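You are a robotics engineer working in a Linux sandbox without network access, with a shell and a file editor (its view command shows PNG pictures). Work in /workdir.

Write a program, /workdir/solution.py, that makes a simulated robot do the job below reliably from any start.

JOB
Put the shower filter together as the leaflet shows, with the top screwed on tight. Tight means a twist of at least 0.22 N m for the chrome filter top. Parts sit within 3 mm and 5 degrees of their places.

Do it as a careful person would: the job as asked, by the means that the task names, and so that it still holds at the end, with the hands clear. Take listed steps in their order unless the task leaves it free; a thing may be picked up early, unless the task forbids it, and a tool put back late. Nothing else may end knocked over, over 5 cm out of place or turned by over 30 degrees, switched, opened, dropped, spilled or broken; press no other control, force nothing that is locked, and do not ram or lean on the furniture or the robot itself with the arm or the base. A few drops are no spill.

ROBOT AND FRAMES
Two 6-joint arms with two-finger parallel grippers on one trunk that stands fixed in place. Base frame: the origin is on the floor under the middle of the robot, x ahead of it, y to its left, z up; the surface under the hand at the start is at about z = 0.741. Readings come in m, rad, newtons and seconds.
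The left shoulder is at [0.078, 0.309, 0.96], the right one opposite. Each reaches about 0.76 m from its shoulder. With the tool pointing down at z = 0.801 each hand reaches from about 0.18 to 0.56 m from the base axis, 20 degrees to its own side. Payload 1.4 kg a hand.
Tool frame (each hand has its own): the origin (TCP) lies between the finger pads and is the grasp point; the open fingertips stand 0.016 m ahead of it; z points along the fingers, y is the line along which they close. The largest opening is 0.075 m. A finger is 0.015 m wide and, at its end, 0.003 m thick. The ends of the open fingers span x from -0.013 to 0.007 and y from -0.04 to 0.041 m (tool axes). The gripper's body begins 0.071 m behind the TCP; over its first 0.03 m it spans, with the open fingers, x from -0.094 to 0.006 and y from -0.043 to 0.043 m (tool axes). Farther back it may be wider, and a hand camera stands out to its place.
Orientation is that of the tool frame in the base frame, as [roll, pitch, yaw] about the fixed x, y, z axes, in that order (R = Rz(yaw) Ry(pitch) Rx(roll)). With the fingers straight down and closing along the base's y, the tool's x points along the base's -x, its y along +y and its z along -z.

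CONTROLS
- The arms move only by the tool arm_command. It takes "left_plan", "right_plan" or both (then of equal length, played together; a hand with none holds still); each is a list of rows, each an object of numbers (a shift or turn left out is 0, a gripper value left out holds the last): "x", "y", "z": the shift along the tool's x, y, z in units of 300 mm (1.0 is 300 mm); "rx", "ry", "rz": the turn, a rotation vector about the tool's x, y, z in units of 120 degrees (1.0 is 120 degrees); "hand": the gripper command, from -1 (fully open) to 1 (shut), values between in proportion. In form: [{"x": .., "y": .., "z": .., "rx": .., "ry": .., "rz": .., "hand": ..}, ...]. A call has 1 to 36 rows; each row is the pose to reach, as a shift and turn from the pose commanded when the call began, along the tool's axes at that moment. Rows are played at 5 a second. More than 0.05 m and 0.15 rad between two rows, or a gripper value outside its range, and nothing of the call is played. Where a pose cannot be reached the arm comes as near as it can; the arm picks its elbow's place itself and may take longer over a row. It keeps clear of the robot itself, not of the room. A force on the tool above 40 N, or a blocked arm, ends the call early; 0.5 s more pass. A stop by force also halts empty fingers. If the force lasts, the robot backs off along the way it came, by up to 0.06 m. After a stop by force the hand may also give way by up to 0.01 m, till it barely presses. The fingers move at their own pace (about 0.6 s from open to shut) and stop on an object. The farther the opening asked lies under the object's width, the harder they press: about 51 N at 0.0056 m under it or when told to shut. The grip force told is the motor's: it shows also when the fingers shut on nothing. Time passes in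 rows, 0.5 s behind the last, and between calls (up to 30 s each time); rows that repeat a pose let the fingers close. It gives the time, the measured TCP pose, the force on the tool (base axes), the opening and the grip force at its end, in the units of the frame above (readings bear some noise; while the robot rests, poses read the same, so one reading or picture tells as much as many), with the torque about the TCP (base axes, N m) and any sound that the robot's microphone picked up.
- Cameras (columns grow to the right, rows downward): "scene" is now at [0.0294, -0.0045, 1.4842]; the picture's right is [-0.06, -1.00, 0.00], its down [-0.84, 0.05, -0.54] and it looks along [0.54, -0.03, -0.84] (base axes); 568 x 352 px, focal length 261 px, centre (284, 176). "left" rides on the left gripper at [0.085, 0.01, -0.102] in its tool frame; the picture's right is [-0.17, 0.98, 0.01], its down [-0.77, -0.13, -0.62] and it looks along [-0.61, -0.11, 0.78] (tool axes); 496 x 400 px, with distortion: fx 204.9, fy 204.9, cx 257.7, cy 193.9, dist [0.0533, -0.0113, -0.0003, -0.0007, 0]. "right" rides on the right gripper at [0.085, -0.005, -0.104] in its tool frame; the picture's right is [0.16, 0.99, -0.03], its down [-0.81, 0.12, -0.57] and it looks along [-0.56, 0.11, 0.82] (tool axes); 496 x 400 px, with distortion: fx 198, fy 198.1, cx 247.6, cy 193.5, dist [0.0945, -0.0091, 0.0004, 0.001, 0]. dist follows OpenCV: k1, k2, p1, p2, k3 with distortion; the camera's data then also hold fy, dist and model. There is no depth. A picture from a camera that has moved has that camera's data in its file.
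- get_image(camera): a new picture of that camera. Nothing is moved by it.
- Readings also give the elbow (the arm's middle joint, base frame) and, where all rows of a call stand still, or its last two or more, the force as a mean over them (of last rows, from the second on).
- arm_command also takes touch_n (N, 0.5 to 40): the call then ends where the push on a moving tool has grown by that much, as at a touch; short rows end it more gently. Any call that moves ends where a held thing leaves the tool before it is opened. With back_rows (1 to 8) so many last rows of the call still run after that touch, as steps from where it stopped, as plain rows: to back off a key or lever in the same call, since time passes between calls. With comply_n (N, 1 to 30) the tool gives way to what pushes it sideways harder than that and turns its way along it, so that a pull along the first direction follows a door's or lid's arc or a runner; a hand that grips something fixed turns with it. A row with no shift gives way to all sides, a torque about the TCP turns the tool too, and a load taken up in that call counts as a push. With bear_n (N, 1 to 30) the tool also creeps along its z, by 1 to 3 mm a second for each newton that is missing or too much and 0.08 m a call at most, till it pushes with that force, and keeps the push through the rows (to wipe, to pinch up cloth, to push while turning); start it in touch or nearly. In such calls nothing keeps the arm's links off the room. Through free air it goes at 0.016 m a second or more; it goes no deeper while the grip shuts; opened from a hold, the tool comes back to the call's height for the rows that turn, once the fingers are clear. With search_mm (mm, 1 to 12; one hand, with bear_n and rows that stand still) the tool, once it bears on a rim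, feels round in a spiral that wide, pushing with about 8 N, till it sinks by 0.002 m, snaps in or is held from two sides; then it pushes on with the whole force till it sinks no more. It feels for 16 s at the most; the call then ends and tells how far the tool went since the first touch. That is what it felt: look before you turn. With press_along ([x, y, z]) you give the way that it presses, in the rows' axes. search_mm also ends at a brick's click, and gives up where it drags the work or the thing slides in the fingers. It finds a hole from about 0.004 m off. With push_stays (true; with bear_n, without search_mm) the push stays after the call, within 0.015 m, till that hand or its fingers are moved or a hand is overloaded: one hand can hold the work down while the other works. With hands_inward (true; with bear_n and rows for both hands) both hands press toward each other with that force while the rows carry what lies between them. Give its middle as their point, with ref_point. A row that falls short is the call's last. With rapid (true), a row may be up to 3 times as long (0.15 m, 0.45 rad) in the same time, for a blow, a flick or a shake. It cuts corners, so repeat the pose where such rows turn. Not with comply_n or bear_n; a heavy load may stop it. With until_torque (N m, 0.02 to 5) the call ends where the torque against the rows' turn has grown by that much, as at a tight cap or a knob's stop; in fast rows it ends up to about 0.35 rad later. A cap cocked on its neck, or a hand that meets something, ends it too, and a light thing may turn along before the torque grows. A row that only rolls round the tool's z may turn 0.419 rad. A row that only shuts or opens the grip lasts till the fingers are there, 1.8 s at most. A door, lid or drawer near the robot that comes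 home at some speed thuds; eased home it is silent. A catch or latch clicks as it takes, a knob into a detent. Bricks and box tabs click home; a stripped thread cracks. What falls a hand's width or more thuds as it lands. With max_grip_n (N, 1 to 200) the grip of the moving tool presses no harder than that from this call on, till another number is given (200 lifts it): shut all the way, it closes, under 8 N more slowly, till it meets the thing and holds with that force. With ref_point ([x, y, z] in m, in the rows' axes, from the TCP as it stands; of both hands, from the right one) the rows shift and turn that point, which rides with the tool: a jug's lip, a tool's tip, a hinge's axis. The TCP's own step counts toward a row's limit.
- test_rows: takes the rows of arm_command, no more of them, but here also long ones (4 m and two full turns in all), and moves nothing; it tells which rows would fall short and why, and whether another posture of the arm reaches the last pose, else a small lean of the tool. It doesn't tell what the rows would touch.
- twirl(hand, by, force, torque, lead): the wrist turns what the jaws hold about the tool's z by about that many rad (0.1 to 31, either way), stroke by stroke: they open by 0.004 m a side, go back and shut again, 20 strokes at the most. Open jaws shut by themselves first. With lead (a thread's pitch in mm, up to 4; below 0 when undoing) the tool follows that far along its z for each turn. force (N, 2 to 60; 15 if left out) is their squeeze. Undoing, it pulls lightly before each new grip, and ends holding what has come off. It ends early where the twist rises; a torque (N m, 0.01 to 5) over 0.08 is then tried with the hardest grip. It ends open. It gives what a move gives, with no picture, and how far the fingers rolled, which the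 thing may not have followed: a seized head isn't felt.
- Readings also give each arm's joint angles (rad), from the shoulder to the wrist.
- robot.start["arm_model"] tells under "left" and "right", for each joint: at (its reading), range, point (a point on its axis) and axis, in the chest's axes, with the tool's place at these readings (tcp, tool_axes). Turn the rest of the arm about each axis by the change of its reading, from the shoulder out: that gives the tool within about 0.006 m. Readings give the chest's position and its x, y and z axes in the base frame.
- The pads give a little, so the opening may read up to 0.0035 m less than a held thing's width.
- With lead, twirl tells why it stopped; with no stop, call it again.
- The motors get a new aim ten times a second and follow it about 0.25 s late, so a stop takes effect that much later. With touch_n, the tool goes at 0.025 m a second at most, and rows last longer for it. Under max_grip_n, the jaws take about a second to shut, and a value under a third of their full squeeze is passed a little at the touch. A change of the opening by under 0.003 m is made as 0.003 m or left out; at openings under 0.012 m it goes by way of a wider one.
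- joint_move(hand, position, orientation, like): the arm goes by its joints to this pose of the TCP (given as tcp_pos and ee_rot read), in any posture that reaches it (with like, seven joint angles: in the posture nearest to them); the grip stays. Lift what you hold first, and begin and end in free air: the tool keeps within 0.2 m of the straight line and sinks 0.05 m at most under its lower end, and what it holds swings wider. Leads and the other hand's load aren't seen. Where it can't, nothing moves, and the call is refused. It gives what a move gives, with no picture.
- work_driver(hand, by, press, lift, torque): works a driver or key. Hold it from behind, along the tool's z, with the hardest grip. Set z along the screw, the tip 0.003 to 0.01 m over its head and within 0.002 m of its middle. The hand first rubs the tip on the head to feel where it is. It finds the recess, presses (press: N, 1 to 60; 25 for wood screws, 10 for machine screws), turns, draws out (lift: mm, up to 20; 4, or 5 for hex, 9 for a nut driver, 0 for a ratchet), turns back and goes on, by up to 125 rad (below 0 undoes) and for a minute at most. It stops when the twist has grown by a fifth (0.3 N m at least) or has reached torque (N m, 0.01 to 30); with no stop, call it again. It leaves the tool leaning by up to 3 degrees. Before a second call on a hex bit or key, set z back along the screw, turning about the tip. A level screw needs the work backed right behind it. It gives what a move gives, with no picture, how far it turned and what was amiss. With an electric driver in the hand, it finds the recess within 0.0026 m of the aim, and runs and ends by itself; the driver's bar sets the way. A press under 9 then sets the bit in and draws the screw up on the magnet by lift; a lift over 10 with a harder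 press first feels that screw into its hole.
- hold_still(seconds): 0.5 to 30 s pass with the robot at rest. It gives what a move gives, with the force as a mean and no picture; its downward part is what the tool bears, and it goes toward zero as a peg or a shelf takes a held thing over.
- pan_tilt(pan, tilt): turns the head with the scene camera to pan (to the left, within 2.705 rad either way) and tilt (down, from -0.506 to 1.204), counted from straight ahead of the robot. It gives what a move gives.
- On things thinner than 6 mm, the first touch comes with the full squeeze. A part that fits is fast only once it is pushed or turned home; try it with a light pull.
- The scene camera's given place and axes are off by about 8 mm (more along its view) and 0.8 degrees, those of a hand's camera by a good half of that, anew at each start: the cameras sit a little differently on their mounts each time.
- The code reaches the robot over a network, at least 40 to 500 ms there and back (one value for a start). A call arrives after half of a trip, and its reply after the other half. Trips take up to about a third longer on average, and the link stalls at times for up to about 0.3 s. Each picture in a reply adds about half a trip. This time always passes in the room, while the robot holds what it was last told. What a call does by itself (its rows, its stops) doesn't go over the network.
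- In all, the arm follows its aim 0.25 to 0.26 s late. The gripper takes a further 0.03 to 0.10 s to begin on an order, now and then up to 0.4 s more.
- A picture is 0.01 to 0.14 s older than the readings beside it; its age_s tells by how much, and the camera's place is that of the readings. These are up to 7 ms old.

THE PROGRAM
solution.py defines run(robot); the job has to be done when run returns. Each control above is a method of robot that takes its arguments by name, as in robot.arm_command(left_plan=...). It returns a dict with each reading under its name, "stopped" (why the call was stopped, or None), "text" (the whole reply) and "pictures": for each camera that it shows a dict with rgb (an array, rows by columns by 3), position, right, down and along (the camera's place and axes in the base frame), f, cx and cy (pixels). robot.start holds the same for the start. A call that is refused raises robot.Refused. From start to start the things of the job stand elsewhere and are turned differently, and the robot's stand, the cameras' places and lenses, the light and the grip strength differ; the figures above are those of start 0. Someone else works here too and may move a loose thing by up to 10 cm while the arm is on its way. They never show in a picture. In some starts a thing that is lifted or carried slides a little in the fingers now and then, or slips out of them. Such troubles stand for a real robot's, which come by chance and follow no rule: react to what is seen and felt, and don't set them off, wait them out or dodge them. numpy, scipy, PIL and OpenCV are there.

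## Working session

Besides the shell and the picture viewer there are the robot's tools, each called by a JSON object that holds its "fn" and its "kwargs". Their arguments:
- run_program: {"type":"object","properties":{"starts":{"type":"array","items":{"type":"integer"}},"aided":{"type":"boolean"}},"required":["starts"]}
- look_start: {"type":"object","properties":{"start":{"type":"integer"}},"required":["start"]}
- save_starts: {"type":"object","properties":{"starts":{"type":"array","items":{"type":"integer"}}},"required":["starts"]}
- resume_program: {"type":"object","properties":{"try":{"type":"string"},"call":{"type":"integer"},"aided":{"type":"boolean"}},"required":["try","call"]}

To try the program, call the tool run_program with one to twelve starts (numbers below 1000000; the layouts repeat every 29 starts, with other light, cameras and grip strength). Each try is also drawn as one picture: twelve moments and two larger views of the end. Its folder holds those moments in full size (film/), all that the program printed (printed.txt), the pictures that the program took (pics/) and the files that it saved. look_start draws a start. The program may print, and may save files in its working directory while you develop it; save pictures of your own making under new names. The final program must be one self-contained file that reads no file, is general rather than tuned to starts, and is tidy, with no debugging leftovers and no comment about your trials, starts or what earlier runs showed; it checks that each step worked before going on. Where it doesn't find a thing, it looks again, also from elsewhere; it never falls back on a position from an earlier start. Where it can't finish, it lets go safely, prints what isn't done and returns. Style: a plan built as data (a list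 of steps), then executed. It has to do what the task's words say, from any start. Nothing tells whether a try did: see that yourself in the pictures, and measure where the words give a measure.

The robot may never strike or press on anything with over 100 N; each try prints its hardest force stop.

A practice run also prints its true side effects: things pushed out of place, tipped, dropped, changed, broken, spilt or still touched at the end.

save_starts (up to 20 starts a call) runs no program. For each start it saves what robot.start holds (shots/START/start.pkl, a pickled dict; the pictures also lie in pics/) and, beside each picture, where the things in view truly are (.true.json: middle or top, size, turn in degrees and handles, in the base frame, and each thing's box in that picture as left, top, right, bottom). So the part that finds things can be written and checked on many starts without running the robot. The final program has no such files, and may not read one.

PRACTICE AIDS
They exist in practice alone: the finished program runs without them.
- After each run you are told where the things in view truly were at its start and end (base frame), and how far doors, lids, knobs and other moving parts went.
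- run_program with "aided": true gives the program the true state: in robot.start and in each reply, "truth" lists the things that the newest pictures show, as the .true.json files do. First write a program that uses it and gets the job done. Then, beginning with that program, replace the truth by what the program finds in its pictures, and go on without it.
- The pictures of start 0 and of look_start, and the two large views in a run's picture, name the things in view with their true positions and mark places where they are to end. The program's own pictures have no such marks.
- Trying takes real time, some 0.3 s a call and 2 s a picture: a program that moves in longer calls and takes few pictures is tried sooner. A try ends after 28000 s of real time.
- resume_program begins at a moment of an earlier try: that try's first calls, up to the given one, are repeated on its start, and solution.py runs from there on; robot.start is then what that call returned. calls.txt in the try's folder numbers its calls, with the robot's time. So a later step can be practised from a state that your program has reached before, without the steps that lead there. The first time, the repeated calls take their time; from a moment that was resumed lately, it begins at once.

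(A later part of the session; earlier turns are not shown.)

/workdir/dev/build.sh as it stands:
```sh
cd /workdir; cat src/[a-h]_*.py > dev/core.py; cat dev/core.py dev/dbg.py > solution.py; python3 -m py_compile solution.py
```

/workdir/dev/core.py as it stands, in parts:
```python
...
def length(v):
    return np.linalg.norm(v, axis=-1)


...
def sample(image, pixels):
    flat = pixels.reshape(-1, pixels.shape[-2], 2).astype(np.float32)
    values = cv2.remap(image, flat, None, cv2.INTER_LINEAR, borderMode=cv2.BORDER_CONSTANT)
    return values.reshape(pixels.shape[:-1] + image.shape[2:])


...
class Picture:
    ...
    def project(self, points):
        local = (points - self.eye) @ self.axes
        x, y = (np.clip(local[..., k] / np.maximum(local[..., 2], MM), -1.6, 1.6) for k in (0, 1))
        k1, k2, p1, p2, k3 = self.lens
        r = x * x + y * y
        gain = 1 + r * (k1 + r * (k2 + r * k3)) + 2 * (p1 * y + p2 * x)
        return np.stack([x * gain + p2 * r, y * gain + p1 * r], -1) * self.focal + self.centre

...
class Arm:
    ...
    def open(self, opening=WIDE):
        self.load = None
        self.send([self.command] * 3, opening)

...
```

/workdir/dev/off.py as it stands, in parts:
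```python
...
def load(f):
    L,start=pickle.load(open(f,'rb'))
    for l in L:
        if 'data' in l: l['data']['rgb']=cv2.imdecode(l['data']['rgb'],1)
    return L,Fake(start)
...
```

```bash
cd /workdir && ls dev runs | head -150 && cat dev/dbg.py && cat dev/rep.sh && cat dev/sub.py && cat dev/show.py
```

```text
dev:
ba.py
ba2.py
ba3.py
base.py
build.sh
cand.pkl
core.py
dbg.py
dims.py
e1.py
e2.py
e3.py
fing.py
fing2.py
fing3.py
free_006_start1.pkl
free_006_start6.pkl
lay.py
layplot.py
leaf.py
log.py
look.py
model6.py
mont.py
off.py
p1.py
p2.py
p2lib.py
p3.py
p4.py
p5.py
p6.py
p7.py
p8.py
rep.sh
resume.py
rs.sh
rz.py
s1.py
sab.py
show.py
sizes.py
sub.py
survey.py
t.py
tcrop.py
tdet.py
tdet2.py
tfall.py
tfp.py
tfp2.py
tg.py
tgap.py
tlag.py
tleaf.py
tm.py
tp.py
ts1.py
ts2.py
ts3.py
ts4.py
tsh.py
tshell.py
tside.py
tslide.py
tst.py
tt.py
tw.py
vis0.py

runs:
002_start1
004_start6
005_start6
006_start1
006_start6
007_start6
008_start6
009_start6
010_start6
011_start6
012_start6
013_start6
014_start6
015_start6
016_start6
017_start6
018_start6
019_start6
020_start6
021_start0
021_start1
021_start10
021_start11
021_start2
021_start3
021_start4
021_start5
021_start6
021_start7
021_start8
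021_start9
022_start6
023_start6
023_start7
024_start6
024_start7
025_start6
025_start7
026_start0
026_start1
026_start3
026_start4
027_start0
027_start1
027_start3
027_start4
028_start2
028_start5
028_start8
028_start9
029_start8
030_start8
031_start5
032_start5
033_start5
034_start5
035_start5
036_start5
037_start10
037_start11
037_start12
037_start13
037_start14
037_start15
037_start16
037_start17
038_start11
039_start11
040_start6
041_start18
041_start19
041_start20
041_start21
042_start22
042_start23
042_start24
042_start25


# ================= development only
import time;T0=time.time();LOG=[];TR=open('trace.txt','w');S={}
np.set_printoptions(precision=1, suppress=True, linewidth=200)
def tr(*a): print(' '.join(' '.join(map(str,(S['spy'].n,)+a)).replace('[ ','[').split()).replace('[ ','[').replace(' ]',']'),file=TR,flush=True)
class Spy:
    def __init__(s,robot): s.r=robot;s.last=robot.start;s.T={};s.fresh=set();s.note(robot.start);s.n=0
    def note(s,r):
        if 'truth' in r: s.fresh=set()
        for t in r.get('truth',[]):
            for k in ('foot','washer','mineral','cotton','carbon','shell','top','leaflet','blue cartridge tray','green filter tray'):
                if k in t['name']:
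                    o=s.T.get(k);s.T[k]=t;s.fresh.add(k);j=S.get('job')
                    if o and j and k in j.world.spots and any(j.world.spots[k] is x.spot for v in j.world.views for x in v[2].values()) and not(k in j.levels) and (length(np.subtract(o['centre'],t['centre']))>0.008 or abs(o['tilt']-t['tilt'])>8): tr('  MOVED',k,o['centre'],t['centre'],'t',t['tilt'])
    def __getattr__(s,n):
        a=getattr(s.r,n)
        if n in('start','Refused'): return a
        def f(**k):
            s.n+=1;r=a(**k)
            if n=='get_image':
                s.note(r);d=dict(r['pictures'][k['camera']]);d['rgb']=cv2.imencode('.png',np.asarray(d['rgb']))[1]
                LOG.append(dict(n=s.n,cam=k['camera'],data=d,T=dict(s.T),seen=set(s.fresh),read={k:v for k,v in s.last.items() if k not in('pictures','text','truth','arm_model')}))
            elif 'clock' in r:
                s.last=r
                for l in r['text'].split('\n'):
                    if not l.startswith(('stops so','left_','right_','clock','chest','head','left joints','right joints')): tr('  >',l[:220])
            return r
        return f
def wrap(cls,name,after=None,before=None):
    old=getattr(cls,name)
    def new(self,*a,**k):
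        if before: before(self,*a,**k)
        r=old(self,*a,**k)
        if after: after(self,r,*a,**k)
        return r
    setattr(cls,name,new)
def pname(part):
    c=[k for k,v in PARTS.items() if v.shape is part.shape]
    return c[0] if c else 'stack'
def on_fit(p,m,part,scale,leads,*a):
    if S.get('off'): return
    LOG[-1].setdefault('fits',[]).append(dict(name=pname(part),px=p.project(part.shape.outline(m.base,m.axes,scale,p.eye)[0]),merit=m.merit,support=m.support,shown=m.shown,base=m.base,axes=m.axes,eye=p.eye,cam=p.axes,scale=scale,white=p.white))
wrap(Picture,'best_fit',on_fit)
def fits(only=None): return ' '.join('%s%d'%(f['name'][:3],f['merit']*100) for f in LOG[-1].get('fits',[]) if not only or f['name'] in only)
def rel(w,arm):
    T=S['spy'].T;o=''
    if arm.load:
        b,ax=arm.load.pose(*arm.pose());n=arm.load.name;o=' L%s op%.1f'%(arm.load.base*1000,arm.opening*1000)+(' q%.3f'%arm.load.squash if n=='washer' else '')+' t%.1f'%np.degrees(length(levelling(ax[:,2])))
        if n in T: o+='/T%s'%T[n]['tilt']
        if 'foot' in w.spots:
            e=b-w.spots['foot'].base
            if length(e[:2])<0.03:
                o+=' est %s'%(e*1000)
                if {n,'foot'}<=S['spy'].fresh: o+=' true %s ft%s'%(np.r_[np.subtract(T[n]['centre'],T['foot']['centre'])[:2],T[n]['centre'][2]-T[n]['size'][2]/2-T['foot']['foot_top_z'][0]]*1000,T['foot']['tilt'])
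    return o
def on_look(w,r,arm,wanted=()): S.get('quiet') or tr('   look',arm.hand[0],fits(list(wanted)+['stack']*('foot' in wanted)+([arm.load.name,'stack'] if arm.load else [])),'s%.3f'%w.scale,rel(w,arm))
wrap(World,'look',on_look)
wrap(Arm,'reach',lambda a,r,*x,**k:tr('   reach',r*1000,a.trim*1000))
wrap(Arm,'shut',lambda a,r,*x:tr('   shut %.1f'%(a.opening*1000),S['spy'].last[a.hand+'_finger_force']))
wrap(Arm,'roll',lambda a,r,*x,**k:tr('   q6 %.2f lag %.0f tq %.2f'%(a.joints[5],a.lag()[5]*1000,a.twist()),(a.pose()[0]-x[0])*1000,S['spy'].last[a.hand+'_wrist_force'],'%.1f'%(a.opening*1000)))
wrap(Arm,'rise',lambda a,r,h:tr('   rise',(a.pose()[0]-S['p0'])*1000),lambda a,h:S.update(p0=a.pose()[0]))
for _n in ('lift','put','align','lower','inspect','stroke','hold_cup','wrench','recover'): wrap(Job,_n,before=lambda j,*a,_n=_n:tr(' ',_n,*[x for x in a if isinstance(x,str)]))
def on_id(w,r,name,place,pics):
    T=S['spy'].T.get(name);m=r[1];tr('  ident',name,place[:2]*1000,len(pics),'m%d'%(r[0]*100),*([m.base*1000,'t%d'%np.degrees(tilt_of(m.axes))] if m else []),*(['T',np.array(T['centre'])*1000,'t%d'%T['tilt']] if T else []))
    S['off']=0;LOG[-1]['ident']=(name,place,[(p.eye,p.axes,p.white,np.packbits(p.clear>0)) for p in pics],w.table,w.scale,{k:(s.base,s.axes) for k,s in w.spots.items()},dict(S['job'].levels))
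wrap(World,'identify',on_id,lambda *a:S.update(off=1))
wrap(Job,'thread',lambda j,r,arm:tr('  threaded',r))
wrap(Job,'gap',lambda j,r,arm,level:(S.update(quiet=0),tr('   gap',' '.join('%s%d'%(f['name'][:3],f['merit']*100) for l in LOG[-2:] for f in l.get('fits',[]) if f['name'] in(arm.load.name,'foot','stack')),'see',(j.world.size(level)*UP-r)*1000,rel(j.world,arm))),lambda *a:S.update(quiet=1))
def tsay(*names):
    T=S['spy'].T
    return ' '.join('%s%s t%s y%s'%(n[:3],np.r_[np.subtract(T[n]['centre'],T['foot']['centre'] if n!='foot' else 0)[:2],T[n]['foot_top_z'][0]-(T['foot']['foot_top_z'][0] if n!='foot' else 0)]*1000,T[n]['tilt'],T[n]['yaw']) for n in names if n in T and 'foot' in T)
wrap(Job,'level_seen',lambda j,r,name,e:tr('  level',name,r,'seat',j.seat(name),tsay(name,'foot')))
wrap(Job,'stroke',lambda j,r:tr('  stroked',r,tsay('top','foot')))
LAGS=[]
def on_send(a,r,poses,*x,**k):
    q=a.joints;Q=[]
    for p in poses[::-1]: q=a.solve(*p,q,free=True)[0];Q.append(q)
    LAGS.append((S['spy'].n,a.hand,np.array(Q[::-1]),a.joints,a.levers(a.joints),a.load and a.load.name))
wrap(Arm,'send',on_send)
_carry=carry_out
def save(job):
    import pickle,copy
    rb=job.robot;bf=job.before;job.before=None;job.robot=job.left.robot=job.right.robot=None
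    def plain(o,memo={}):
        if isinstance(o,(Job,Arm,World,Spot,Sighting,Load,Part,Shape)):
            if id(o) not in ids: ids[id(o)]=None;ids[id(o)]=(type(o).__name__,plain(vars(o)))
            return ('@',id(o))
        if isinstance(o,dict): return {k:plain(v) for k,v in o.items()}
        if isinstance(o,(list,tuple)): return type(o)(plain(v) for v in o)
        return o
    ids={};root=plain(job);S.setdefault('states',{})[S['spy'].n]=pickle.dumps((root,ids));job.robot=job.left.robot=job.right.robot=rb;job.before=bf
def carry_out(job,what,*a):
    tr('STEP',what,'clock %.0f'%S['spy'].last['clock'],'real %.0f'%(time.time()-T0));S['job']=job;save(job);return _carry(job,what,*a)
_init=Setback.__init__
Setback.__init__=lambda s,*a:(_init(s,*a),S.update(quiet=0),tr('  SETBACK',*a,tsay(*[n for n in PARTS if n in a[0]])))[0]
_run=run
def resumed(robot):
    import pickle,base64,zlib
    root,ids=pickle.loads(zlib.decompress(base64.b64decode(STATE)));made={}
    def build(o):
        if isinstance(o,tuple) and len(o)==2 and isinstance(o[0],str) and o[0]=='@':
            if o[1] not in made:
                c,d=ids[o[1]];made[o[1]]=x=object.__new__(globals()[c]);vars(x).update(build(d))
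            return made[o[1]]
        if isinstance(o,dict): return {k:build(v) for k,v in o.items()}
        if isinstance(o,(list,tuple)): return type(o)(build(v) for v in o)
        return o
    job=S['job']=build(root);job.robot=job.left.robot=job.right.robot=robot;robot.n=FROM
    for x in made.values():
        if isinstance(x,Spot) and not hasattr(x,'axes'): x.axes=UPRIGHT
    job.world.parts=dict(PARTS);job.setbacks=0;job.before=job.last_touch=None;S['states']={}
    if job.levels: job.note_level('washer',job.levels['washer'])
    exec(PATCH,{**globals(),'job':job})
    for step in PLAN[FIRST:LAST]:
        if not carry_out(job,*step): print('not done');return
def run(robot):
    import pickle,time
    S['spy']=robot=Spy(robot);t=time.time()
    try: (resumed if 'STATE' in globals() else _run)(robot)
    finally:
        tr('END',tsay(*PARTS),'scale %.3f'%S['job'].world.scale,'true %.3f'%(robot.T['foot']['size'][2]/.104) if 'foot' in robot.T else '','real %.0f cpu %.0f'%(time.time()-t,time.process_time()))
        pickle.dump((LOG,{k:v for k,v in robot.start.items() if k!='pictures'}),open('log.pkl','wb'));pickle.dump(S['states'],open('states.pkl','wb'));pickle.dump(LAGS,open('lags.pkl','wb'));TR.close()
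# rep.sh RUN : short report
for d in runs/$1_start*; do echo == $d; grep -E "MOVED|SETB|END|threaded False|  >" $d/trace.txt | sed -E 's/ y-?[0-9.]+//g; s/\. / /g; s/\.\]/]/g' | cut -c1-210 | head -${2:-14}; done
def sub(f,*pairs):
    import glob
    f=glob.glob(f'/workdir/src/{f}_*.py')[0] if len(f)==1 else f
    s=open(f).read()
    for a,b in zip(pairs[::2],pairs[1::2]):
        assert s.count(a)>=1,a
        s=s.replace(a,b)
    open(f,'w').write(s)
def setdef(f,name,new):
    import glob,re
    f=glob.glob(f'/workdir/src/{f}_*.py')[0];s=open(f).read()
    m=re.search(r'^    def '+name+r'\(.*?(?=^    def |^    # |^\S|\Z)',s,re.S|re.M);old=m.group(0)
    tail=old[len(old.rstrip('\n')):]
    open(f,'w').write(s[:m.start()]+(new.strip('\n')+tail if new else '')+s[m.end():])
# show.py run  n[:name] ...   : pictures with fitted outlines (cropped on name)
import sys,pickle,cv2,numpy as np,glob
L=None;ims=[];cols=3;sz=500
for a in sys.argv[1:]:
    if a.startswith('c='): cols=int(a[2:]);continue
    if a.startswith('s='): sz=int(a[2:]);continue
    if '_' in a: L={l['n']:l for l in pickle.load(open(glob.glob(f"runs/{a.replace('_','_start')}/log.pkl")[0],'rb'))[0]};continue
    n,_,name=a.partition(':');l=L[min(L,key=lambda k:abs(k-int(n)))];n=str(l["n"]);im=cv2.imdecode(l['data']['rgb'],1)[...,::-1];F=l.get('fits',[])
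    c=np.array(im.shape[1::-1])/2;w=im.shape[1]
    if name:
        px=np.vstack([[f for f in F if f['name'].startswith(k)][0]['px'] for k in name.split('+')]);c=(px.max(0)+px.min(0))/2;w=(px.max(0)-px.min(0)).max()*1.35
    k=sz/w*(1 if l['cam']=='scene' else -1);h=sz if name else int(sz*0.81);M=np.array([[k,0,sz/2-k*c[0]],[0,k,h/2-k*c[1]]])
    im=cv2.warpAffine(im,M,(sz,h),flags=cv2.INTER_CUBIC)
    for f in F:
        for q in f['px']@M[:,:2].T+M[:,2]: cv2.circle(im,tuple(int(v) for v in q.round()),int(abs(k)>2),(0,255,0) if f['merit']>0.55 else (0,0,255),-1)
    cv2.putText(im,n,(3,14),0,0.5,(0,0,0),3);cv2.putText(im,n,(3,14),0,0.5,(0,255,255),1);ims.append(im)
H=max(i.shape[0] for i in ims);ims=[cv2.copyMakeBorder(i,0,H-i.shape[0],0,0,0) for i in ims];cols=min(cols,len(ims))
while len(ims)%cols: ims.append(ims[0]*0)
cv2.imwrite('view/a.png',np.vstack([np.hstack(ims[i:i+cols]) for i in range(0,len(ims),cols)]))
```

```bash
cd /workdir && ls runs/042_start24 && awk '$1>=205 && $1<=290' runs/042_start24/trace.txt | cut -c1-220 | head -120
```

```text
calls.txt
film
film.png
lags.pkl
log.pkl
pics
printed.txt
solution.py
states.pkl
trace.txt
206 gap was89 foo104 foo96 was55 see [-0.7 0.3 113.1] L[3.9 -0.1 16.4] op52.5 q0.970 t0.8/T1 est [0.3 -0.6 114.1] true [-1. 1. 111.5] ft0
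209 gap was75 was82 foo107 foo89 was51 see [-0.7 -0.8 97.1] L[3.6 -0.1 16.6] op54.0 q0.970 t2.0/T1 est [0.1 -0.4 97.4] true [-1. 0. 95.5] ft0
209 threaded True
209 lower
210 reach [-0.1 -0.3 1.1] [-1.3 -2.4 -4.9]
211 reach [-0. -0. -0.9] [-1.3 -2.4 -5.7]
212 reach [-0.4 -0.4 0.6] [-1.6 -2.7 -5.2]
213 reach [0.5 0.1 -0.9] [-1.2 -2.6 -6.]
214 reach [0.1 0.1 0.1] [-1.1 -2.5 -5.9]
215 reach [-0.2 0.4 -2.7] [-1.3 -2.2 -8.2]
217 inspect foot
220 look r sta115 s1.032
220 level washer 19.5 seat 20.0 was[0. 0. 21.] t0 y136.0 foo[320. -4. 739.] t0 y-135.0
220 STEP lay shell clock 549 real 713
222 lift shell
224 look r she32 she80 s1.032
224 SETBACK the shell is no longer where it was she[227. -235. 7.] t0 y-153.0
224 recover
230 look l min75 sta0 s1.032
232 look l min0 sta18 s1.032
234 look l s1.032
234 ident shell [200. 320.] 3 m29 [174. 314.9 762.6] t60 T [547. -239. 780.] t0
235 > left hand out of reach, approached as far as the arm can: row 5 (row 5: the arm would meet the robot's body; short by 0.004 m and 0.07 rad)
235 SETBACK a pose is out of reach
235 recover
241 look l min74 sta0 s1.032
243 look l min0 s1.032
245 look l s1.032
245 ident shell [200. 330.] 3 m35 [164. 304.2 769.1] t19 T [547. -239. 780.] t0
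247 look l min88 car0 s1.032
249 look l s1.032
251 look l s1.032
251 ident shell [380. 470.] 3 m34 [399.5 495.6 756.2] t42 T [547. -239. 780.] t0
253 look l min96 car72 cot79 s1.032
255 look l s1.032
257 look l s1.032
257 ident shell [500. 470.] 3 m34 [501.3 474. 767.7] t45 T [547. -239. 780.] t0
259 look l she71 s1.031
261 look l she60 s1.031
263 look l she38 s1.031
266 look r she106 s1.031
268 look r she52 s1.031
270 look r she120 s1.031
270 lift shell
272 look r she4 she103 s1.031
272 SETBACK the shell is no longer where it was she[227. -235. 7.] t0 y-153.0
273 STEP fetch shell clock 758 real 983
273 lift shell
275 look r she93 s1.031
277 reach [-2.2 0.2 0.3] [1.3 2.3 -3.2]
278 look r she90 s1.031
280 reach [-4.8 -1. -5.3] [-2.8 1.5 -7.7]
281 reach [-1. -0.4 -0.8] [-3.6 1.2 -8.4]
282 look r she116 s1.031
285 shut 54.0 24.0
286 rise [-0.2 -1. 19.7]
287 look r she108 s1.031 L[7.4 0.3 30.9] op54.0 t0.9/T0
287 FETCHED shell
289 reach [-3.8 -0.7 -9.5] [-3.2 -0.6 -12.1]
```

```bash
cd /workdir && export OMP_NUM_THREADS=1 && grep -n "she" runs/042_start24/trace.txt | head -20 | cut -c1-200; python3 - <<'E'
import pickle,numpy as np
np.set_printoptions(precision=1,suppress=True)
L=pickle.load(open('runs/042_start24/log.pkl','rb'))[0]
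for l in L:
    if l['n']>282: break
    for f in l.get('fits',[]):
        if f['name']=='shell': print(l['n'],l['cam'],round(f['merit'],2),f['base']*1000,np.degrees(np.arccos(f['axes'][2,2])).round(1),f['eye']*1000,round(f['shown'],2))
print(l['T']['shell'])
E
python3 dev/show.py c=3 s=560 042_24 224 259 266 268 270 272
```

```text
4:10 look l was20 min99 car88 cot87 foo86 top21 she45 s1.007
5:12 look l was15 top53 she73 s1.020
6:14 look l was17 top1 she39 s1.019
7:16 look l was84 top41 she41 s1.018
8:19 look r top79 she102 s1.018
9:21 look r she49 s1.023
10:23 look r she106 s1.026
11:25 look r was105 min97 cot4 foo99 top110 she8 s1.027
26:47 look r was106 top88 she1 s1.031
30:55 look r was106 cot6 top89 she6 s1.032
31:57 look r was107 min107 car0 cot0 top87 she0 s1.032
51:85 look r was100 cot90 top0 she11 s1.036
52:87 look r was106 min1 cot92 top98 she9 s1.037
55:93 look r was105 top95 she2 s1.037
59:99 look r was94 min99 cot89 top0 she11 s1.037
60:101 look r was104 min100 cot90 top0 she4 s1.038
63:105 look r was102 cot95 top0 she10 s1.038
64:107 look r was108 min0 car9 cot95 top109 she11 s1.038
82:130 STEP lay washer clock 394 real 524
83:132 lift washer
10 left 0.46 [635.3  86.3 780.9] 4.7 [ 307.   225.5 1075.6] 1.0
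12 left 0.73 [ 719.1 -164.8  722.1] 5.1 [ 328.8   56.2 1040.1] 1.0
14 left 0.39 [675.1  83.7 755.9] 10.9 [ 384.5  376.3 1037.1] 0.85
16 left 0.41 [634.8  71.7 769.2] 2.9 [ 251.9  187.9 1004.9] 0.97
19 right 1.03 [ 544.7 -233.1  743.1] 1.2 [ 303.7 -221.5 1058.6] 0.63
21 right 0.49 [ 540.6 -236.7  747.3] 1.5 [ 328.8  -48.  1032. ] 0.47
23 right 1.06 [ 409.5 -335.8  750.1] 2.4 [ 378.9 -372.8 1026.8] 1.0
25 right 0.09 [ 402.6 -339.8  741.2] 1.5 [ 251.6 -180.3  995.6] 0.74
47 right 0.02 [ 432.7 -360.8  730.4] 2.5 [396.4 -79.1 973.7] 0.58
55 right 0.06 [ 413.5 -332.   757.5] 1.3 [ 299.4 -105.2  971.7] 1.0
57 right 0.01 [ 432.5 -331.6  751.4] 0.6 [ 380.9 -164.8 1001.4] 0.45
79 right 0.02 [ 408.  -319.5  748.8] 1.0 [ 267.4 -189.4  940.9] 0.38
85 right 0.11 [ 426.8 -340.2  741.8] 7.4 [ 190.2 -128.3  969.8] 0.9
87 right 0.1 [ 416.6 -345.3  740.6] 3.2 [ 273.6 -180.3 1000.3] 0.65
93 right 0.02 [ 420.7 -340.6  743.4] 1.2 [392.8 -81.4 973.4] 0.59
99 right 0.12 [ 425.  -335.8  745.5] 2.2 [ 171.8 -125.1  969.3] 1.0
101 right 0.05 [ 410.3 -333.3  744.3] 1.8 [ 256.8 -173.3  999.8] 0.53
105 right 0.1 [ 413.7 -340.6  754.5] 0.9 [ 228.5 -122.4  970. ] 1.0
107 right 0.11 [ 415.6 -349.4  733.9] 1.5 [ 313.2 -178.9 1000.3] 0.7
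134 right 0.05 [ 403.4 -335.9  751.9] 0.8 [ 327.7 -299.3  881.7] 0.83
136 right 0.01 [ 412.3 -323.3  753.8] 0.1 [ 351.6 -289.9  846.8] 0.64
142 right 0.03 [ 412. -326.  749.] 0.4 [ 352.6 -288.   829.9] 0.48
148 right 0.02 [ 417.3 -322.2  753.7] 0.4 [ 353.1 -288.1  849.8] 0.69
152 right 0.09 [ 412.2 -326.5  757.5] 0.9 [ 353.1 -172.2  967.9] 1.0
154 right 0.31 [ 417.6 -332.6  743.9] 1.7 [ 410.8 -253.6 1002.1] 0.95
160 right 0.1 [ 414.1 -337.2  739.6] 1.0 [ 353.2 -175.4  974. ] 1.0
162 right 0.1 [ 417.3 -324.6  747.7] 1.0 [ 415.9 -253.6 1001.7] 0.83
224 right 0.32 [ 418.8 -338.4  742.8] 2.7 [ 275.  -333.8  935.5] 0.89
224 right 0.81 [ 555.5 -234.1  734.1] 0.8 [ 275.  -333.8  935.5] 0.52
259 left 0.71 [511.7 194.4 750.9] 1.6 [ 311.6  229.8 1076.7] 0.57
261 left 0.6 [693.7  64.8 735.2] 5.2 [ 328.8   57.3 1044. ] 0.56
263 left 0.38 [683.5  88.5 747.8] 8.4 [ 386.4  376.3 1042. ] 0.99
266 right 1.07 [ 548.7 -236.5  744.1] 1.3 [ 307.1 -223.8 1066.3] 0.67
268 right 0.52 [ 547.2 -234.5  748. ] 0.9 [ 328.8  -51.5 1030.1] 0.47
270 right 1.2 [ 417.2 -337.8  734. ] 2.7 [ 377.6 -373.2 1028.6] 1.0
272 right 0.05 [ 419.3 -344.5  741.4] 1.7 [ 301.3 -251.2  927.8] 0.96
272 right 1.04 [ 546.5 -238.5  743.5] 0.8 [ 301.3 -251.2  927.8] 1.0
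275 right 0.93 [ 547.4 -234.7  745.1] 0.2 [ 405.6 -266.5  931.5] 1.0
278 right 0.9 [ 547.5 -237.9  744.7] 0.2 [ 438.6 -260.9  902.9] 1.0
282 right 1.17 [ 547.8 -237.7  745.6] 0.3 [ 438.1 -260.7  845. ] 0.96
{'name': 'clear filter shell', 'centre': [0.546, -0.239, 0.799], 'size': [0.055, 0.055, 0.069], 'yaw': -153.0, 'tilt': 0, 'foot_top_z': [0.764, 0.834]}
```

View /workdir/view/a.png

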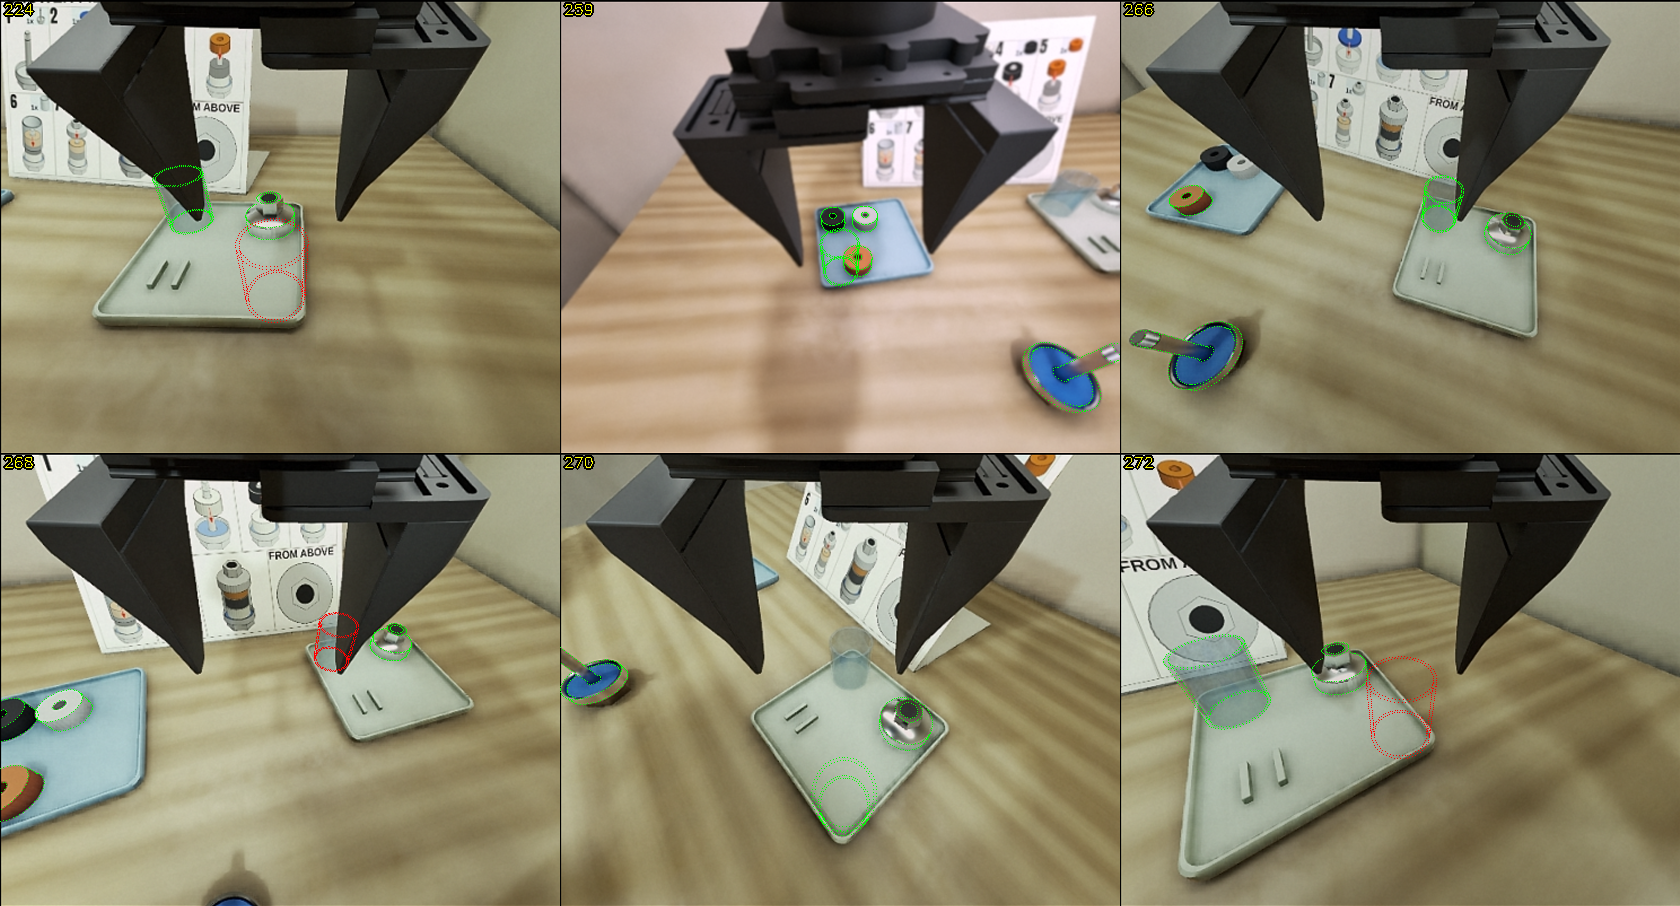

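```bash
cd /workdir && export OMP_NUM_THREADS=1 && cat > dev/tsup.py <<'E'
import pickle,numpy as np,glob,sys
np.set_printoptions(precision=2,suppress=True,linewidth=200)
R={}
for d in sorted(glob.glob('runs/03[7-9]*')+glob.glob('runs/04*')+glob.glob('runs/02[6-8]*')):
    try: L=pickle.load(open(d+'/log.pkl','rb'))[0]
    except Exception as e: continue
    T0={}
    for l in L:
        for k,v in l['T'].items(): T0.setdefault(k,v)
    for l in L:
        if l['n']>40: break
        for f in l.get('fits',[]):
            n=f['name']
            if n not in T0: continue
            e=np.linalg.norm(f['base'][:2]-T0[n]['centre'][:2])
            R.setdefault((n,e<0.035),[]).append((f['merit'],f['support'],f['shown'],d[5:],l['n']))
for (n,ok),v in sorted(R.items()):
    a=np.array([x[:3] for x in v]);g=a[a[:,0]>0.6]
    print(n,ok,len(a),len(g),'support pct',np.percentile(g[:,1],[0,5,25,50,75,95,100]) if len(g) else '')
    if not ok:
        for x in sorted(v,key=lambda x:-x[0])[:6]:
            if x[0]>0.6: print('    ',np.array(x[:3]),x[3:])
E
python3 dev/tsup.py; grep -n "support" src/*.py
```

```text
carbon False 6 0 support pct 
carbon True 224 191 support pct [0.81 0.85 0.9  0.93 0.94 0.96 0.96]
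cotton False 6 0 support pct 
cotton True 222 186 support pct [0.72 0.77 0.82 0.85 0.89 0.92 0.95]
foot False 17 12 support pct [0.48 0.57 0.67 0.7  0.73 0.79 0.83]
     [1.19 0.72 0.86] ('026_start4', 28)
     [1.18 0.71 1.  ] ('026_start4', 32)
     [1.13 0.7  1.  ] ('026_start4', 35)
     [1.13 0.72 1.  ] ('026_start0', 40)
     [1.12 0.83 1.  ] ('026_start0', 31)
     [1.08 0.74 1.  ] ('026_start0', 34)
foot True 315 292 support pct [0.45 0.61 0.72 0.76 0.8  0.84 0.89]
mineral False 6 2 support pct [0.94 0.94 0.95 0.96 0.97 0.97 0.97]
     [1.03 0.97 1.  ] ('026_start0', 10)
     [0.96 0.94 1.  ] ('037_start12', 10)
mineral True 222 193 support pct [0.79 0.9  0.95 0.96 0.97 0.98 0.98]
shell False 62 11 support pct [0.27 0.31 0.4  0.42 0.51 0.67 0.71]
     [1.17 0.4  0.95] ('037_start10', 19)
     [1.06 0.42 1.  ] ('042_start24', 23)
     [0.84 0.52 0.37] ('037_start12', 10)
     [0.83 0.46 0.49] ('041_start21', 10)
     [0.82 0.64 0.4 ] ('041_start19', 10)
     [0.73 0.42 1.  ] ('042_start24', 12)
shell True 226 184 support pct [0.32 0.35 0.43 0.48 0.54 0.63 0.69]
top False 93 3 support pct [0.44 0.45 0.48 0.52 0.62 0.71 0.73]
     [0.78 0.44 1.  ] ('026_start1', 12)
     [0.76 0.52 1.  ] ('026_start1', 31)
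     [0.72 0.73 0.52] ('041_start18', 10)
top True 180 147 support pct [0.47 0.56 0.67 0.72 0.78 0.84 0.86]
washer False 25 1 support pct [0.93 0.93 0.93 0.93 0.93 0.93 0.93]
     [1.01 0.93 1.  ] ('028_start9', 10)
washer True 256 230 support pct [0.55 0.81 0.87 0.92 0.94 0.97 0.98]
src/c_picture.py:15:    support: float      # share of the outline in view that lies on edges
src/c_picture.py:134:            move, spread, support, shown = self.fit_points(points, tangents, base, doubt, reaches)
src/c_picture.py:136:        return Match(base, axes, spread, support, shown, self.merit(part, base, axes, scale)[0])
```

```bash
cd /workdir && export OMP_NUM_THREADS=1 && grep -h "ident" runs/04[12]*/trace.txt | cut -c1-150 | head -70; cat > dev/tchg.py <<'E'
import pickle,numpy as np,glob,sys,cv2
sys.path.insert(0,'dev');import core
from core import *
np.set_printoptions(precision=0,suppress=True,linewidth=200)
def pic(l):
    d=dict(l['data']);d['rgb']=cv2.imdecode(d['rgb'],1);return Picture(d)
for d in sorted(glob.glob('runs/04[12]*')):
    L=[l for l in pickle.load(open(d+'/log.pkl','rb'))[0] if l['cam']=='scene']
    print(d)
    for a,b in zip(L[1:],L[2:]):
        before,after=pic(a),pic(b)
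        change = np.log((after.image + 20) / (before.image + 20))
        change = length(cv2.GaussianBlur(change, (0, 0), 1.2) - cv2.GaussianBlur(change, (0, 0), 30))
        places = np.array([(x, y, 0.741 + 0.025) for x in np.arange(0.2, 0.72, 0.01) for y in np.arange(-0.48, 0.48, 0.01)])
        strength = sample(cv2.GaussianBlur(change, (0, 0), 5), after.project(places));o='';med=np.median(strength)
        for _ in range(3):
            place = places[strength.argmax()];o+=' %s %.0f'%(place[:2]*1000,strength.max()*1000)
            strength[length(places - place) < 0.06] = 0
        mv=[(k[:3],np.array(v['centre'][:2])*1000) for k,v in b['T'].items() if k in a['T'] and length(np.subtract(v['centre'],a['T'][k]['centre']))>0.006]
        print('  ',a['n'],b['n'],'med %.0f'%(med*1000),o,' | ',*['%s%s'%m for m in mv])
E
sh dev/build.sh; python3 dev/tchg.py
```

```text
48 ident foot [546.5 31.9] 3 m31 [516.7 -1.1 827.3] t137 T [288. 268. 774.] t65
56 ident foot [320. 280.] 3 m97 [342.2 273.7 761.1] t66 T [288. 268. 774.] t65
82 ident foot [310. 150.] 3 m91 [323.3 144.7 737.2] t3 T [318. 142. 785.] t0
131 ident washer [500.9 -107.1] 3 m22 [491.6 -105.6 770.8] t93 T [367. -274. 735.] t0
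139 ident washer [360. -250.] 3 m109 [374.2 -273.1 742.8] t3 T [367. -274. 735.] t0
207 ident shell [568.2 -88.4] 3 m55 [584.6 -78.1 757.1] t48 T [378. -57. 765.] t0
215 ident shell [570. -80.] 3 m55 [598. -85.3 755.6] t49 T [378. -57. 765.] t0
221 ident shell [360. -40.] 3 m68 [383.6 -56.7 739.2] t0 T [378. -57. 765.] t0
227 ident shell [420. -50.] 3 m50 [381.2 -52.7 730.2] t0 T [378. -57. 765.] t0
270 ident mineral [528.6 220.1] 3 m19 [544.9 191.6 761.4] t68 T [365. 102. 743.] t0
278 ident mineral [360. 110.] 3 m102 [371.1 96.6 739.7] t14 T [365. 102. 743.] t0
301 ident mineral [370.6 100.8] 3 m63 [423.3 126.1 751.1] t24 T [416. 129. 743.] t0
309 ident mineral [520. 230.] 3 m15 [540.6 191.4 765.8] t62 T [416. 129. 743.] t0
315 ident mineral [410. 140.] 3 m102 [420.3 126.8 739.4] t0 T [416. 129. 743.] t0
360 ident top [496.7 -199.] 3 m28 [469.9 -210.7 779.7] t146 T [431. -136. 761.] t22
368 ident top [500. -180.] 3 m29 [469.2 -213.5 773.4] t146 T [431. -136. 761.] t22
374 ident top [420. -110.] 3 m107 [445. -137.3 748.6] t23 T [431. -136. 761.] t22
402 ident top [444.3 -137.] 3 m44 [461.8 -117.2 770.8] t134 T [392. -17. 751.] t0
410 ident top [500. -180.] 3 m28 [471.7 -213.1 784.4] t175 T [392. -17. 751.] t0
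417 ident top [380. 0.] 3 m106 [394.4 -17.1 741.7] t0 T [392. -17. 751.] t0
442 ident top [397.3 -17.8] 3 m97 [441.9 -27.3 736.3] t0 T [437. -27. 751.] t0
49 ident foot [433.1 -26.8] 3 m31 [447.5 18.4 822.5] t141 T [316. -202. 779.] t65
57 ident foot [330. -190.] 3 m89 [358.9 -179.3 758.6] t66 T [316. -202. 779.] t65
84 ident foot [310. -150.] 3 m96 [304.8 -154. 732.1] t0 T [299. -150. 789.] t0
131 ident washer [483.4 -185.6] 3 m22 [455.1 -173.1 769.2] t78 T [389. -103. 739.] t0
139 ident washer [460. -180.] 3 m26 [446.5 -183.9 773.8] t92 T [389. -103. 739.] t0
145 ident washer [370. -100.] 3 m108 [388.6 -107.7 743.4] t2 T [389. -103. 739.] t0
215 ident shell [565.1 -225.2] 3 m20 [544.3 -201.9 777.] t79 T [446. -124. 777.] t21
223 ident shell [560. -230.] 3 m20 [575.4 -215.1 774.1] t46 T [446. -124. 777.] t21
229 ident shell [420. -130.] 3 m74 [455.9 -141. 744.8] t19 T [446. -124. 777.] t21
235 ident shell [480. -130.] 3 m86 [454.7 -140.1 748.3] t20 T [446. -124. 777.] t21
277 ident mineral [499.1 229.3] 3 m28 [473. 256.6 766.8] t91 T [456. 67. 748.] t0
285 ident mineral [470. 230.] 3 m25 [467.8 259.4 776.2] t83 T [456. 67. 748.] t0
291 ident mineral [430. 60.] 3 m100 [458.2 61.6 741.7] t0 T [456. 67. 748.] t0
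357 ident top [455.9 -255.] 3 m38 [444.4 -283.7 772.4] t170 T [456. -13. 755.] t0
365 ident top [440. -250.] 3 m40 [441.4 -285.1 777.1] t169 T [456. -13. 755.] t0
371 ident top [430. -20.] 3 m112 [460.4 -17.4 738.9] t1 T [456. -13. 755.] t0
51 ident foot [513.6 -121.6] 3 m23 [544.4 -162.2 841.8] t142 T [385. -149. 783.] t65
59 ident foot [420. -140.] 3 m82 [430.5 -126.3 757.4] t66 T [385. -149. 783.] t65
89 ident foot [310. -150.] 3 m63 [314.9 -150.2 733.3] t3 T [314. -150. 794.] t0
97 ident foot [510. -120.] 3 m23 [538.6 -161.3 844.9] t144 T [314. -150. 794.] t0
103 ident foot [290. -140.] 3 m61 [314.4 -150.4 734.1] t4 T [314. -150. 794.] t0
109 ident foot [350. -150.] 3 m87 [314.4 -149.9 740.] t0 T [314. -150. 794.] t0
156 ident washer [455. -239.3] 3 m15 [431.7 -230.3 785.8] t87 T [421. -11. 742.] t0
164 ident washer [460. -240.] 3 m22 [420.8 -226.7 764.] t96 T [421. -11. 742.] t0
170 ident washer [420. -10.] 3 m107 [420.5 -12.5 744.2] t2 T [421. -11. 742.] t0
234 ident shell [200. 320.] 3 m29 [174. 314.9 762.6] t60 T [547. -239. 780.] t0
245 ident shell [200. 330.] 3 m35 [164. 304.2 769.1] t19 T [547. -239. 780.] t0
251 ident shell [380. 470.] 3 m34 [399.5 495.6 756.2] t42 T [547. -239. 780.] t0
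257 ident shell [500. 470.] 3 m34 [501.3 474. 767.7] t45 T [547. -239. 780.] t0
315 ident mineral [518.2 162.8] 3 m28 [490.9 202.1 764.6] t82 T [447. 284. 750.] t0
323 ident mineral [520. 150.] 3 m19 [488.9 179.3 779.4] t90 T [447. 284. 750.] t0
329 ident mineral [440. 270.] 3 m96 [447.4 285. 740.9] t4 T [447. 284. 750.] t0
371 ident top [526.4 -340.3] 3 m31 [500.5 -345.1 773.5] t112 T [452. -243. 767.] t0
379 ident top [540. -350.] 3 m30 [494.3 -346. 780.6] t129 T [452. -243. 767.] t0
385 ident top [460. -250.] 3 m112 [453.3 -240.5 746.1] t0 T [452. -243. 767.] t0
57 ident foot [495.8 -122.2] 3 m37 [452.5 -160.7 849.9] t158 T [239. -18. 763.] t108
65 ident foot [500. -130.] 3 m40 [460.5 -156.9 834.3] t139 T [239. -18. 763.] t108
71 ident foot [210. -10.] 3 m54 [200.4 17.2 780.1] t107 T [239. -18. 763.] t108
77 ident foot [440. -140.] 3 m44 [402.1 -157.4 809.3] t115 T [239. -18. 763.] t108
105 ident foot [310. -150.] 3 m55 [319.8 -146.4 735.1] t1 T [321. -148. 793.] t0
113 ident foot [500. -130.] 3 m34 [534.5 -173.9 820.] t136 T [321. -148. 793.] t0
119 ident foot [320. -160.] 3 m63 [320.6 -146.9 737.8] t0 T [321. -148. 793.] t0
125 ident foot [440. -140.] 3 m40 [418.2 -159.7 806.5] t114 T [321. -148. 793.] t0
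173 ident washer [423.5 -208.3] 3 m103 [388.5 -230. 757.8] t3 T [391. -228. 756.] t0
247 ident shell [508.3 -243.2] 3 m24 [494.4 -219.3 779.5] t66 T [345. -144. 768.] t90
255 ident shell [350. -150.] 3 m73 [369.6 -130. 769.5] t90 T [345. -144. 768.] t90
261 ident shell [520. -250.] 3 m27 [493.3 -223.9 782.9] t49 T [345. -144. 768.] t90
267 ident shell [580. -270.] 3 m16 [619.3 -269.1 784.7] t83 T [345. -144. 768.] t90
293 ident shell [310. -150.] 3 m109 [310.6 -153.1 741.3] t2 T [315. -152. 774.] t0
runs/041_start18
runs/041_start19
runs/041_start20
runs/041_start21
runs/042_start22
   27 50 med 8  [320. 280.] 1255 [530.  40.] 1035 [590.  40.] 210  |  foo[288. 268.]
   50 106 med 5  [320. 280.] 1254 [290.  10.] 621 [350.  20.] 175  |  foo[315.   4.]
   106 133 med 5  [ 360. -250.] 915 [490. -90.] 872 [550. -90.] 69  |  was[ 367. -274.]
   133 186 med 6  [320.  20.] 1154 [ 360. -250.] 912 [260.  20.] 81  |  was[316.   4.]
   186 209 med 4  [560. -70.] 324 [360. -40.] 313 [420. -50.] 192  |  she[378. -57.]
   209 249 med 4  [570. -70.] 337 [360. -40.] 313 [420. -50.] 193  |  she[564. -85.]
   249 272 med 5  [360. 110.] 945 [520. 230.] 849 [580. 230.] 76  |  min[365. 102.]
   272 303 med 4  [360. 110.] 959 [420. 140.] 771 [360. 170.] 36  |  min[416. 129.]
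   303 337 med 5  [520. 230.] 862 [410. 140.] 842 [580. 240.] 68  |  min[523. 224.]
   337 362 med 5  [ 490. -180.] 957 [ 420. -110.] 768 [ 430. -170.] 204  |  top[ 431. -136.]
   362 404 med 6  [ 420. -110.] 756 [370.   0.] 714 [ 470. -150.] 140  |  top[392. -17.]
runs/042_start23
   27 51 med 9  [ 320. -190.] 1039 [380. -30.] 487 [440. -30.] 253  |  foo[ 316. -202.]
   51 108 med 9  [ 320. -190.] 1032 [280. -10.] 461 [340. -10.] 157  |  foo[318.   0.]
   108 133 med 8  [ 460. -180.] 746 [ 370. -100.] 693 [ 520. -190.] 88  |  was[ 389. -103.]
   133 191 med 10  [300.   0.] 969 [ 370. -100.] 700 [220. 270.] 165  |  foo[310.   6.] was[310.   6.]
   191 217 med 8  [ 550. -230.] 327 [ 420. -130.] 159 [ 610. -240.] 126  |  she[ 446. -124.]
   217 254 med 8  [ 550. -220.] 337 [ 420. -130.] 158 [ 610. -240.] 128  |  she[ 562. -216.]
   254 279 med 9  [470. 230.] 806 [430.  60.] 580 [530. 240.] 142  |  min[456.  67.]
   279 335 med 9  [470. 220.] 816 [430.  60.] 589 [530. 230.] 130  |  min[496. 229.]
   335 359 med 11  [ 440. -250.] 937 [430. -20.] 640 [490. -20.] 135  |  top[456. -13.]
runs/042_start24
   27 53 med 15  [ 420. -140.] 1051 [ 510. -120.] 851 [ 360. -140.] 229  |  foo[ 385. -149.]
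   53 91 med 15  [ 420. -140.] 1015 [ 290. -140.] 550 [ 350. -150.] 379  |  foo[ 314. -150.]
   91 132 med 14  [ 290. -140.] 527 [300. -10.] 432 [ 350. -150.] 268  |  foo[321.  -4.]
   132 158 med 15  [ 460. -240.] 738 [420. -10.] 612 [ 400. -230.] 88  |  was[421. -11.]
   158 222 med 15  [330. -10.] 914 [420. -10.] 637 [370. 470.] 161  |  was[320.  -4.]
   222 228 med 12  [200. 320.] 37 [200. 380.] 31 [200. 220.] 26  | 
   228 239 med 13  [200. 350.] 34 [500. 470.] 34 [380. 470.] 31  | 
   239 293 med 14  [ 550. -240.] 320 [ 420. -330.] 285 [ 470. -370.] 145  |  she[ 421. -334.]
   293 317 med 14  [520. 150.] 746 [440. 270.] 655 [580. 160.] 82  |  min[447. 284.]
   317 349 med 14  [520. 160.] 721 [440. 270.] 654 [580. 160.] 104  |  min[524. 164.]
   349 373 med 14  [ 460. -250.] 663 [ 540. -350.] 661 [ 490. -310.] 155  |  top[ 452. -243.]
runs/042_start25
   10 12 med 381  [310. 380.] 1669 [320. 170.] 1594 [710. 310.] 1348  | 
   12 14 med 243  [ 390. -290.] 1359 [ 490. -140.] 1222 [ 430. -370.] 1124  | 
   14 16 med 269  [ 250. -310.] 1032 [210. 430.] 997 [600.  90.] 980  | 
   16 35 med 6  [ 200. -480.] 39 [380. 450.] 37 [ 220. -320.] 28  | 
   35 59 med 8  [ 500. -130.] 719 [210. -10.] 680 [ 440. -140.] 218  |  foo[239. -18.]
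   59 107 med 7  [210. -10.] 680 [ 320. -160.] 388 [260. -50.] 198  |  foo[ 321. -148.]
   107 150 med 6  [ 320. -160.] 395 [320. -10.] 367 [ 260. -150.] 129  |  foo[326.  -5.]
   150 225 med 10  [330. -10.] 803 [ 430. -210.] 533 [270.   0.] 116  |  foo[320.   2.] was[319.   2.]
   225 249 med 6  [ 350. -150.] 237 [ 520. -250.] 233 [ 580. -270.] 101  |  she[ 345. -144.]
   249 314 med 6  [ 350. -150.] 237 [ 520. -250.] 231 [ 580. -270.] 106  |  she[ 515. -239.]
   314 338 med 6  [500. 110.] 562 [430.  30.] 487 [490.  50.] 135  |  min[438.  37.]
   338 372 med 6  [500. 100.] 547 [430.  30.] 482 [490.  40.] 134  |  min[503. 113.]
   372 396 med 7  [ 480. -320.] 584 [ 380. -120.] 364 [ 420. -310.] 130  |  top[ 387. -115.]
```

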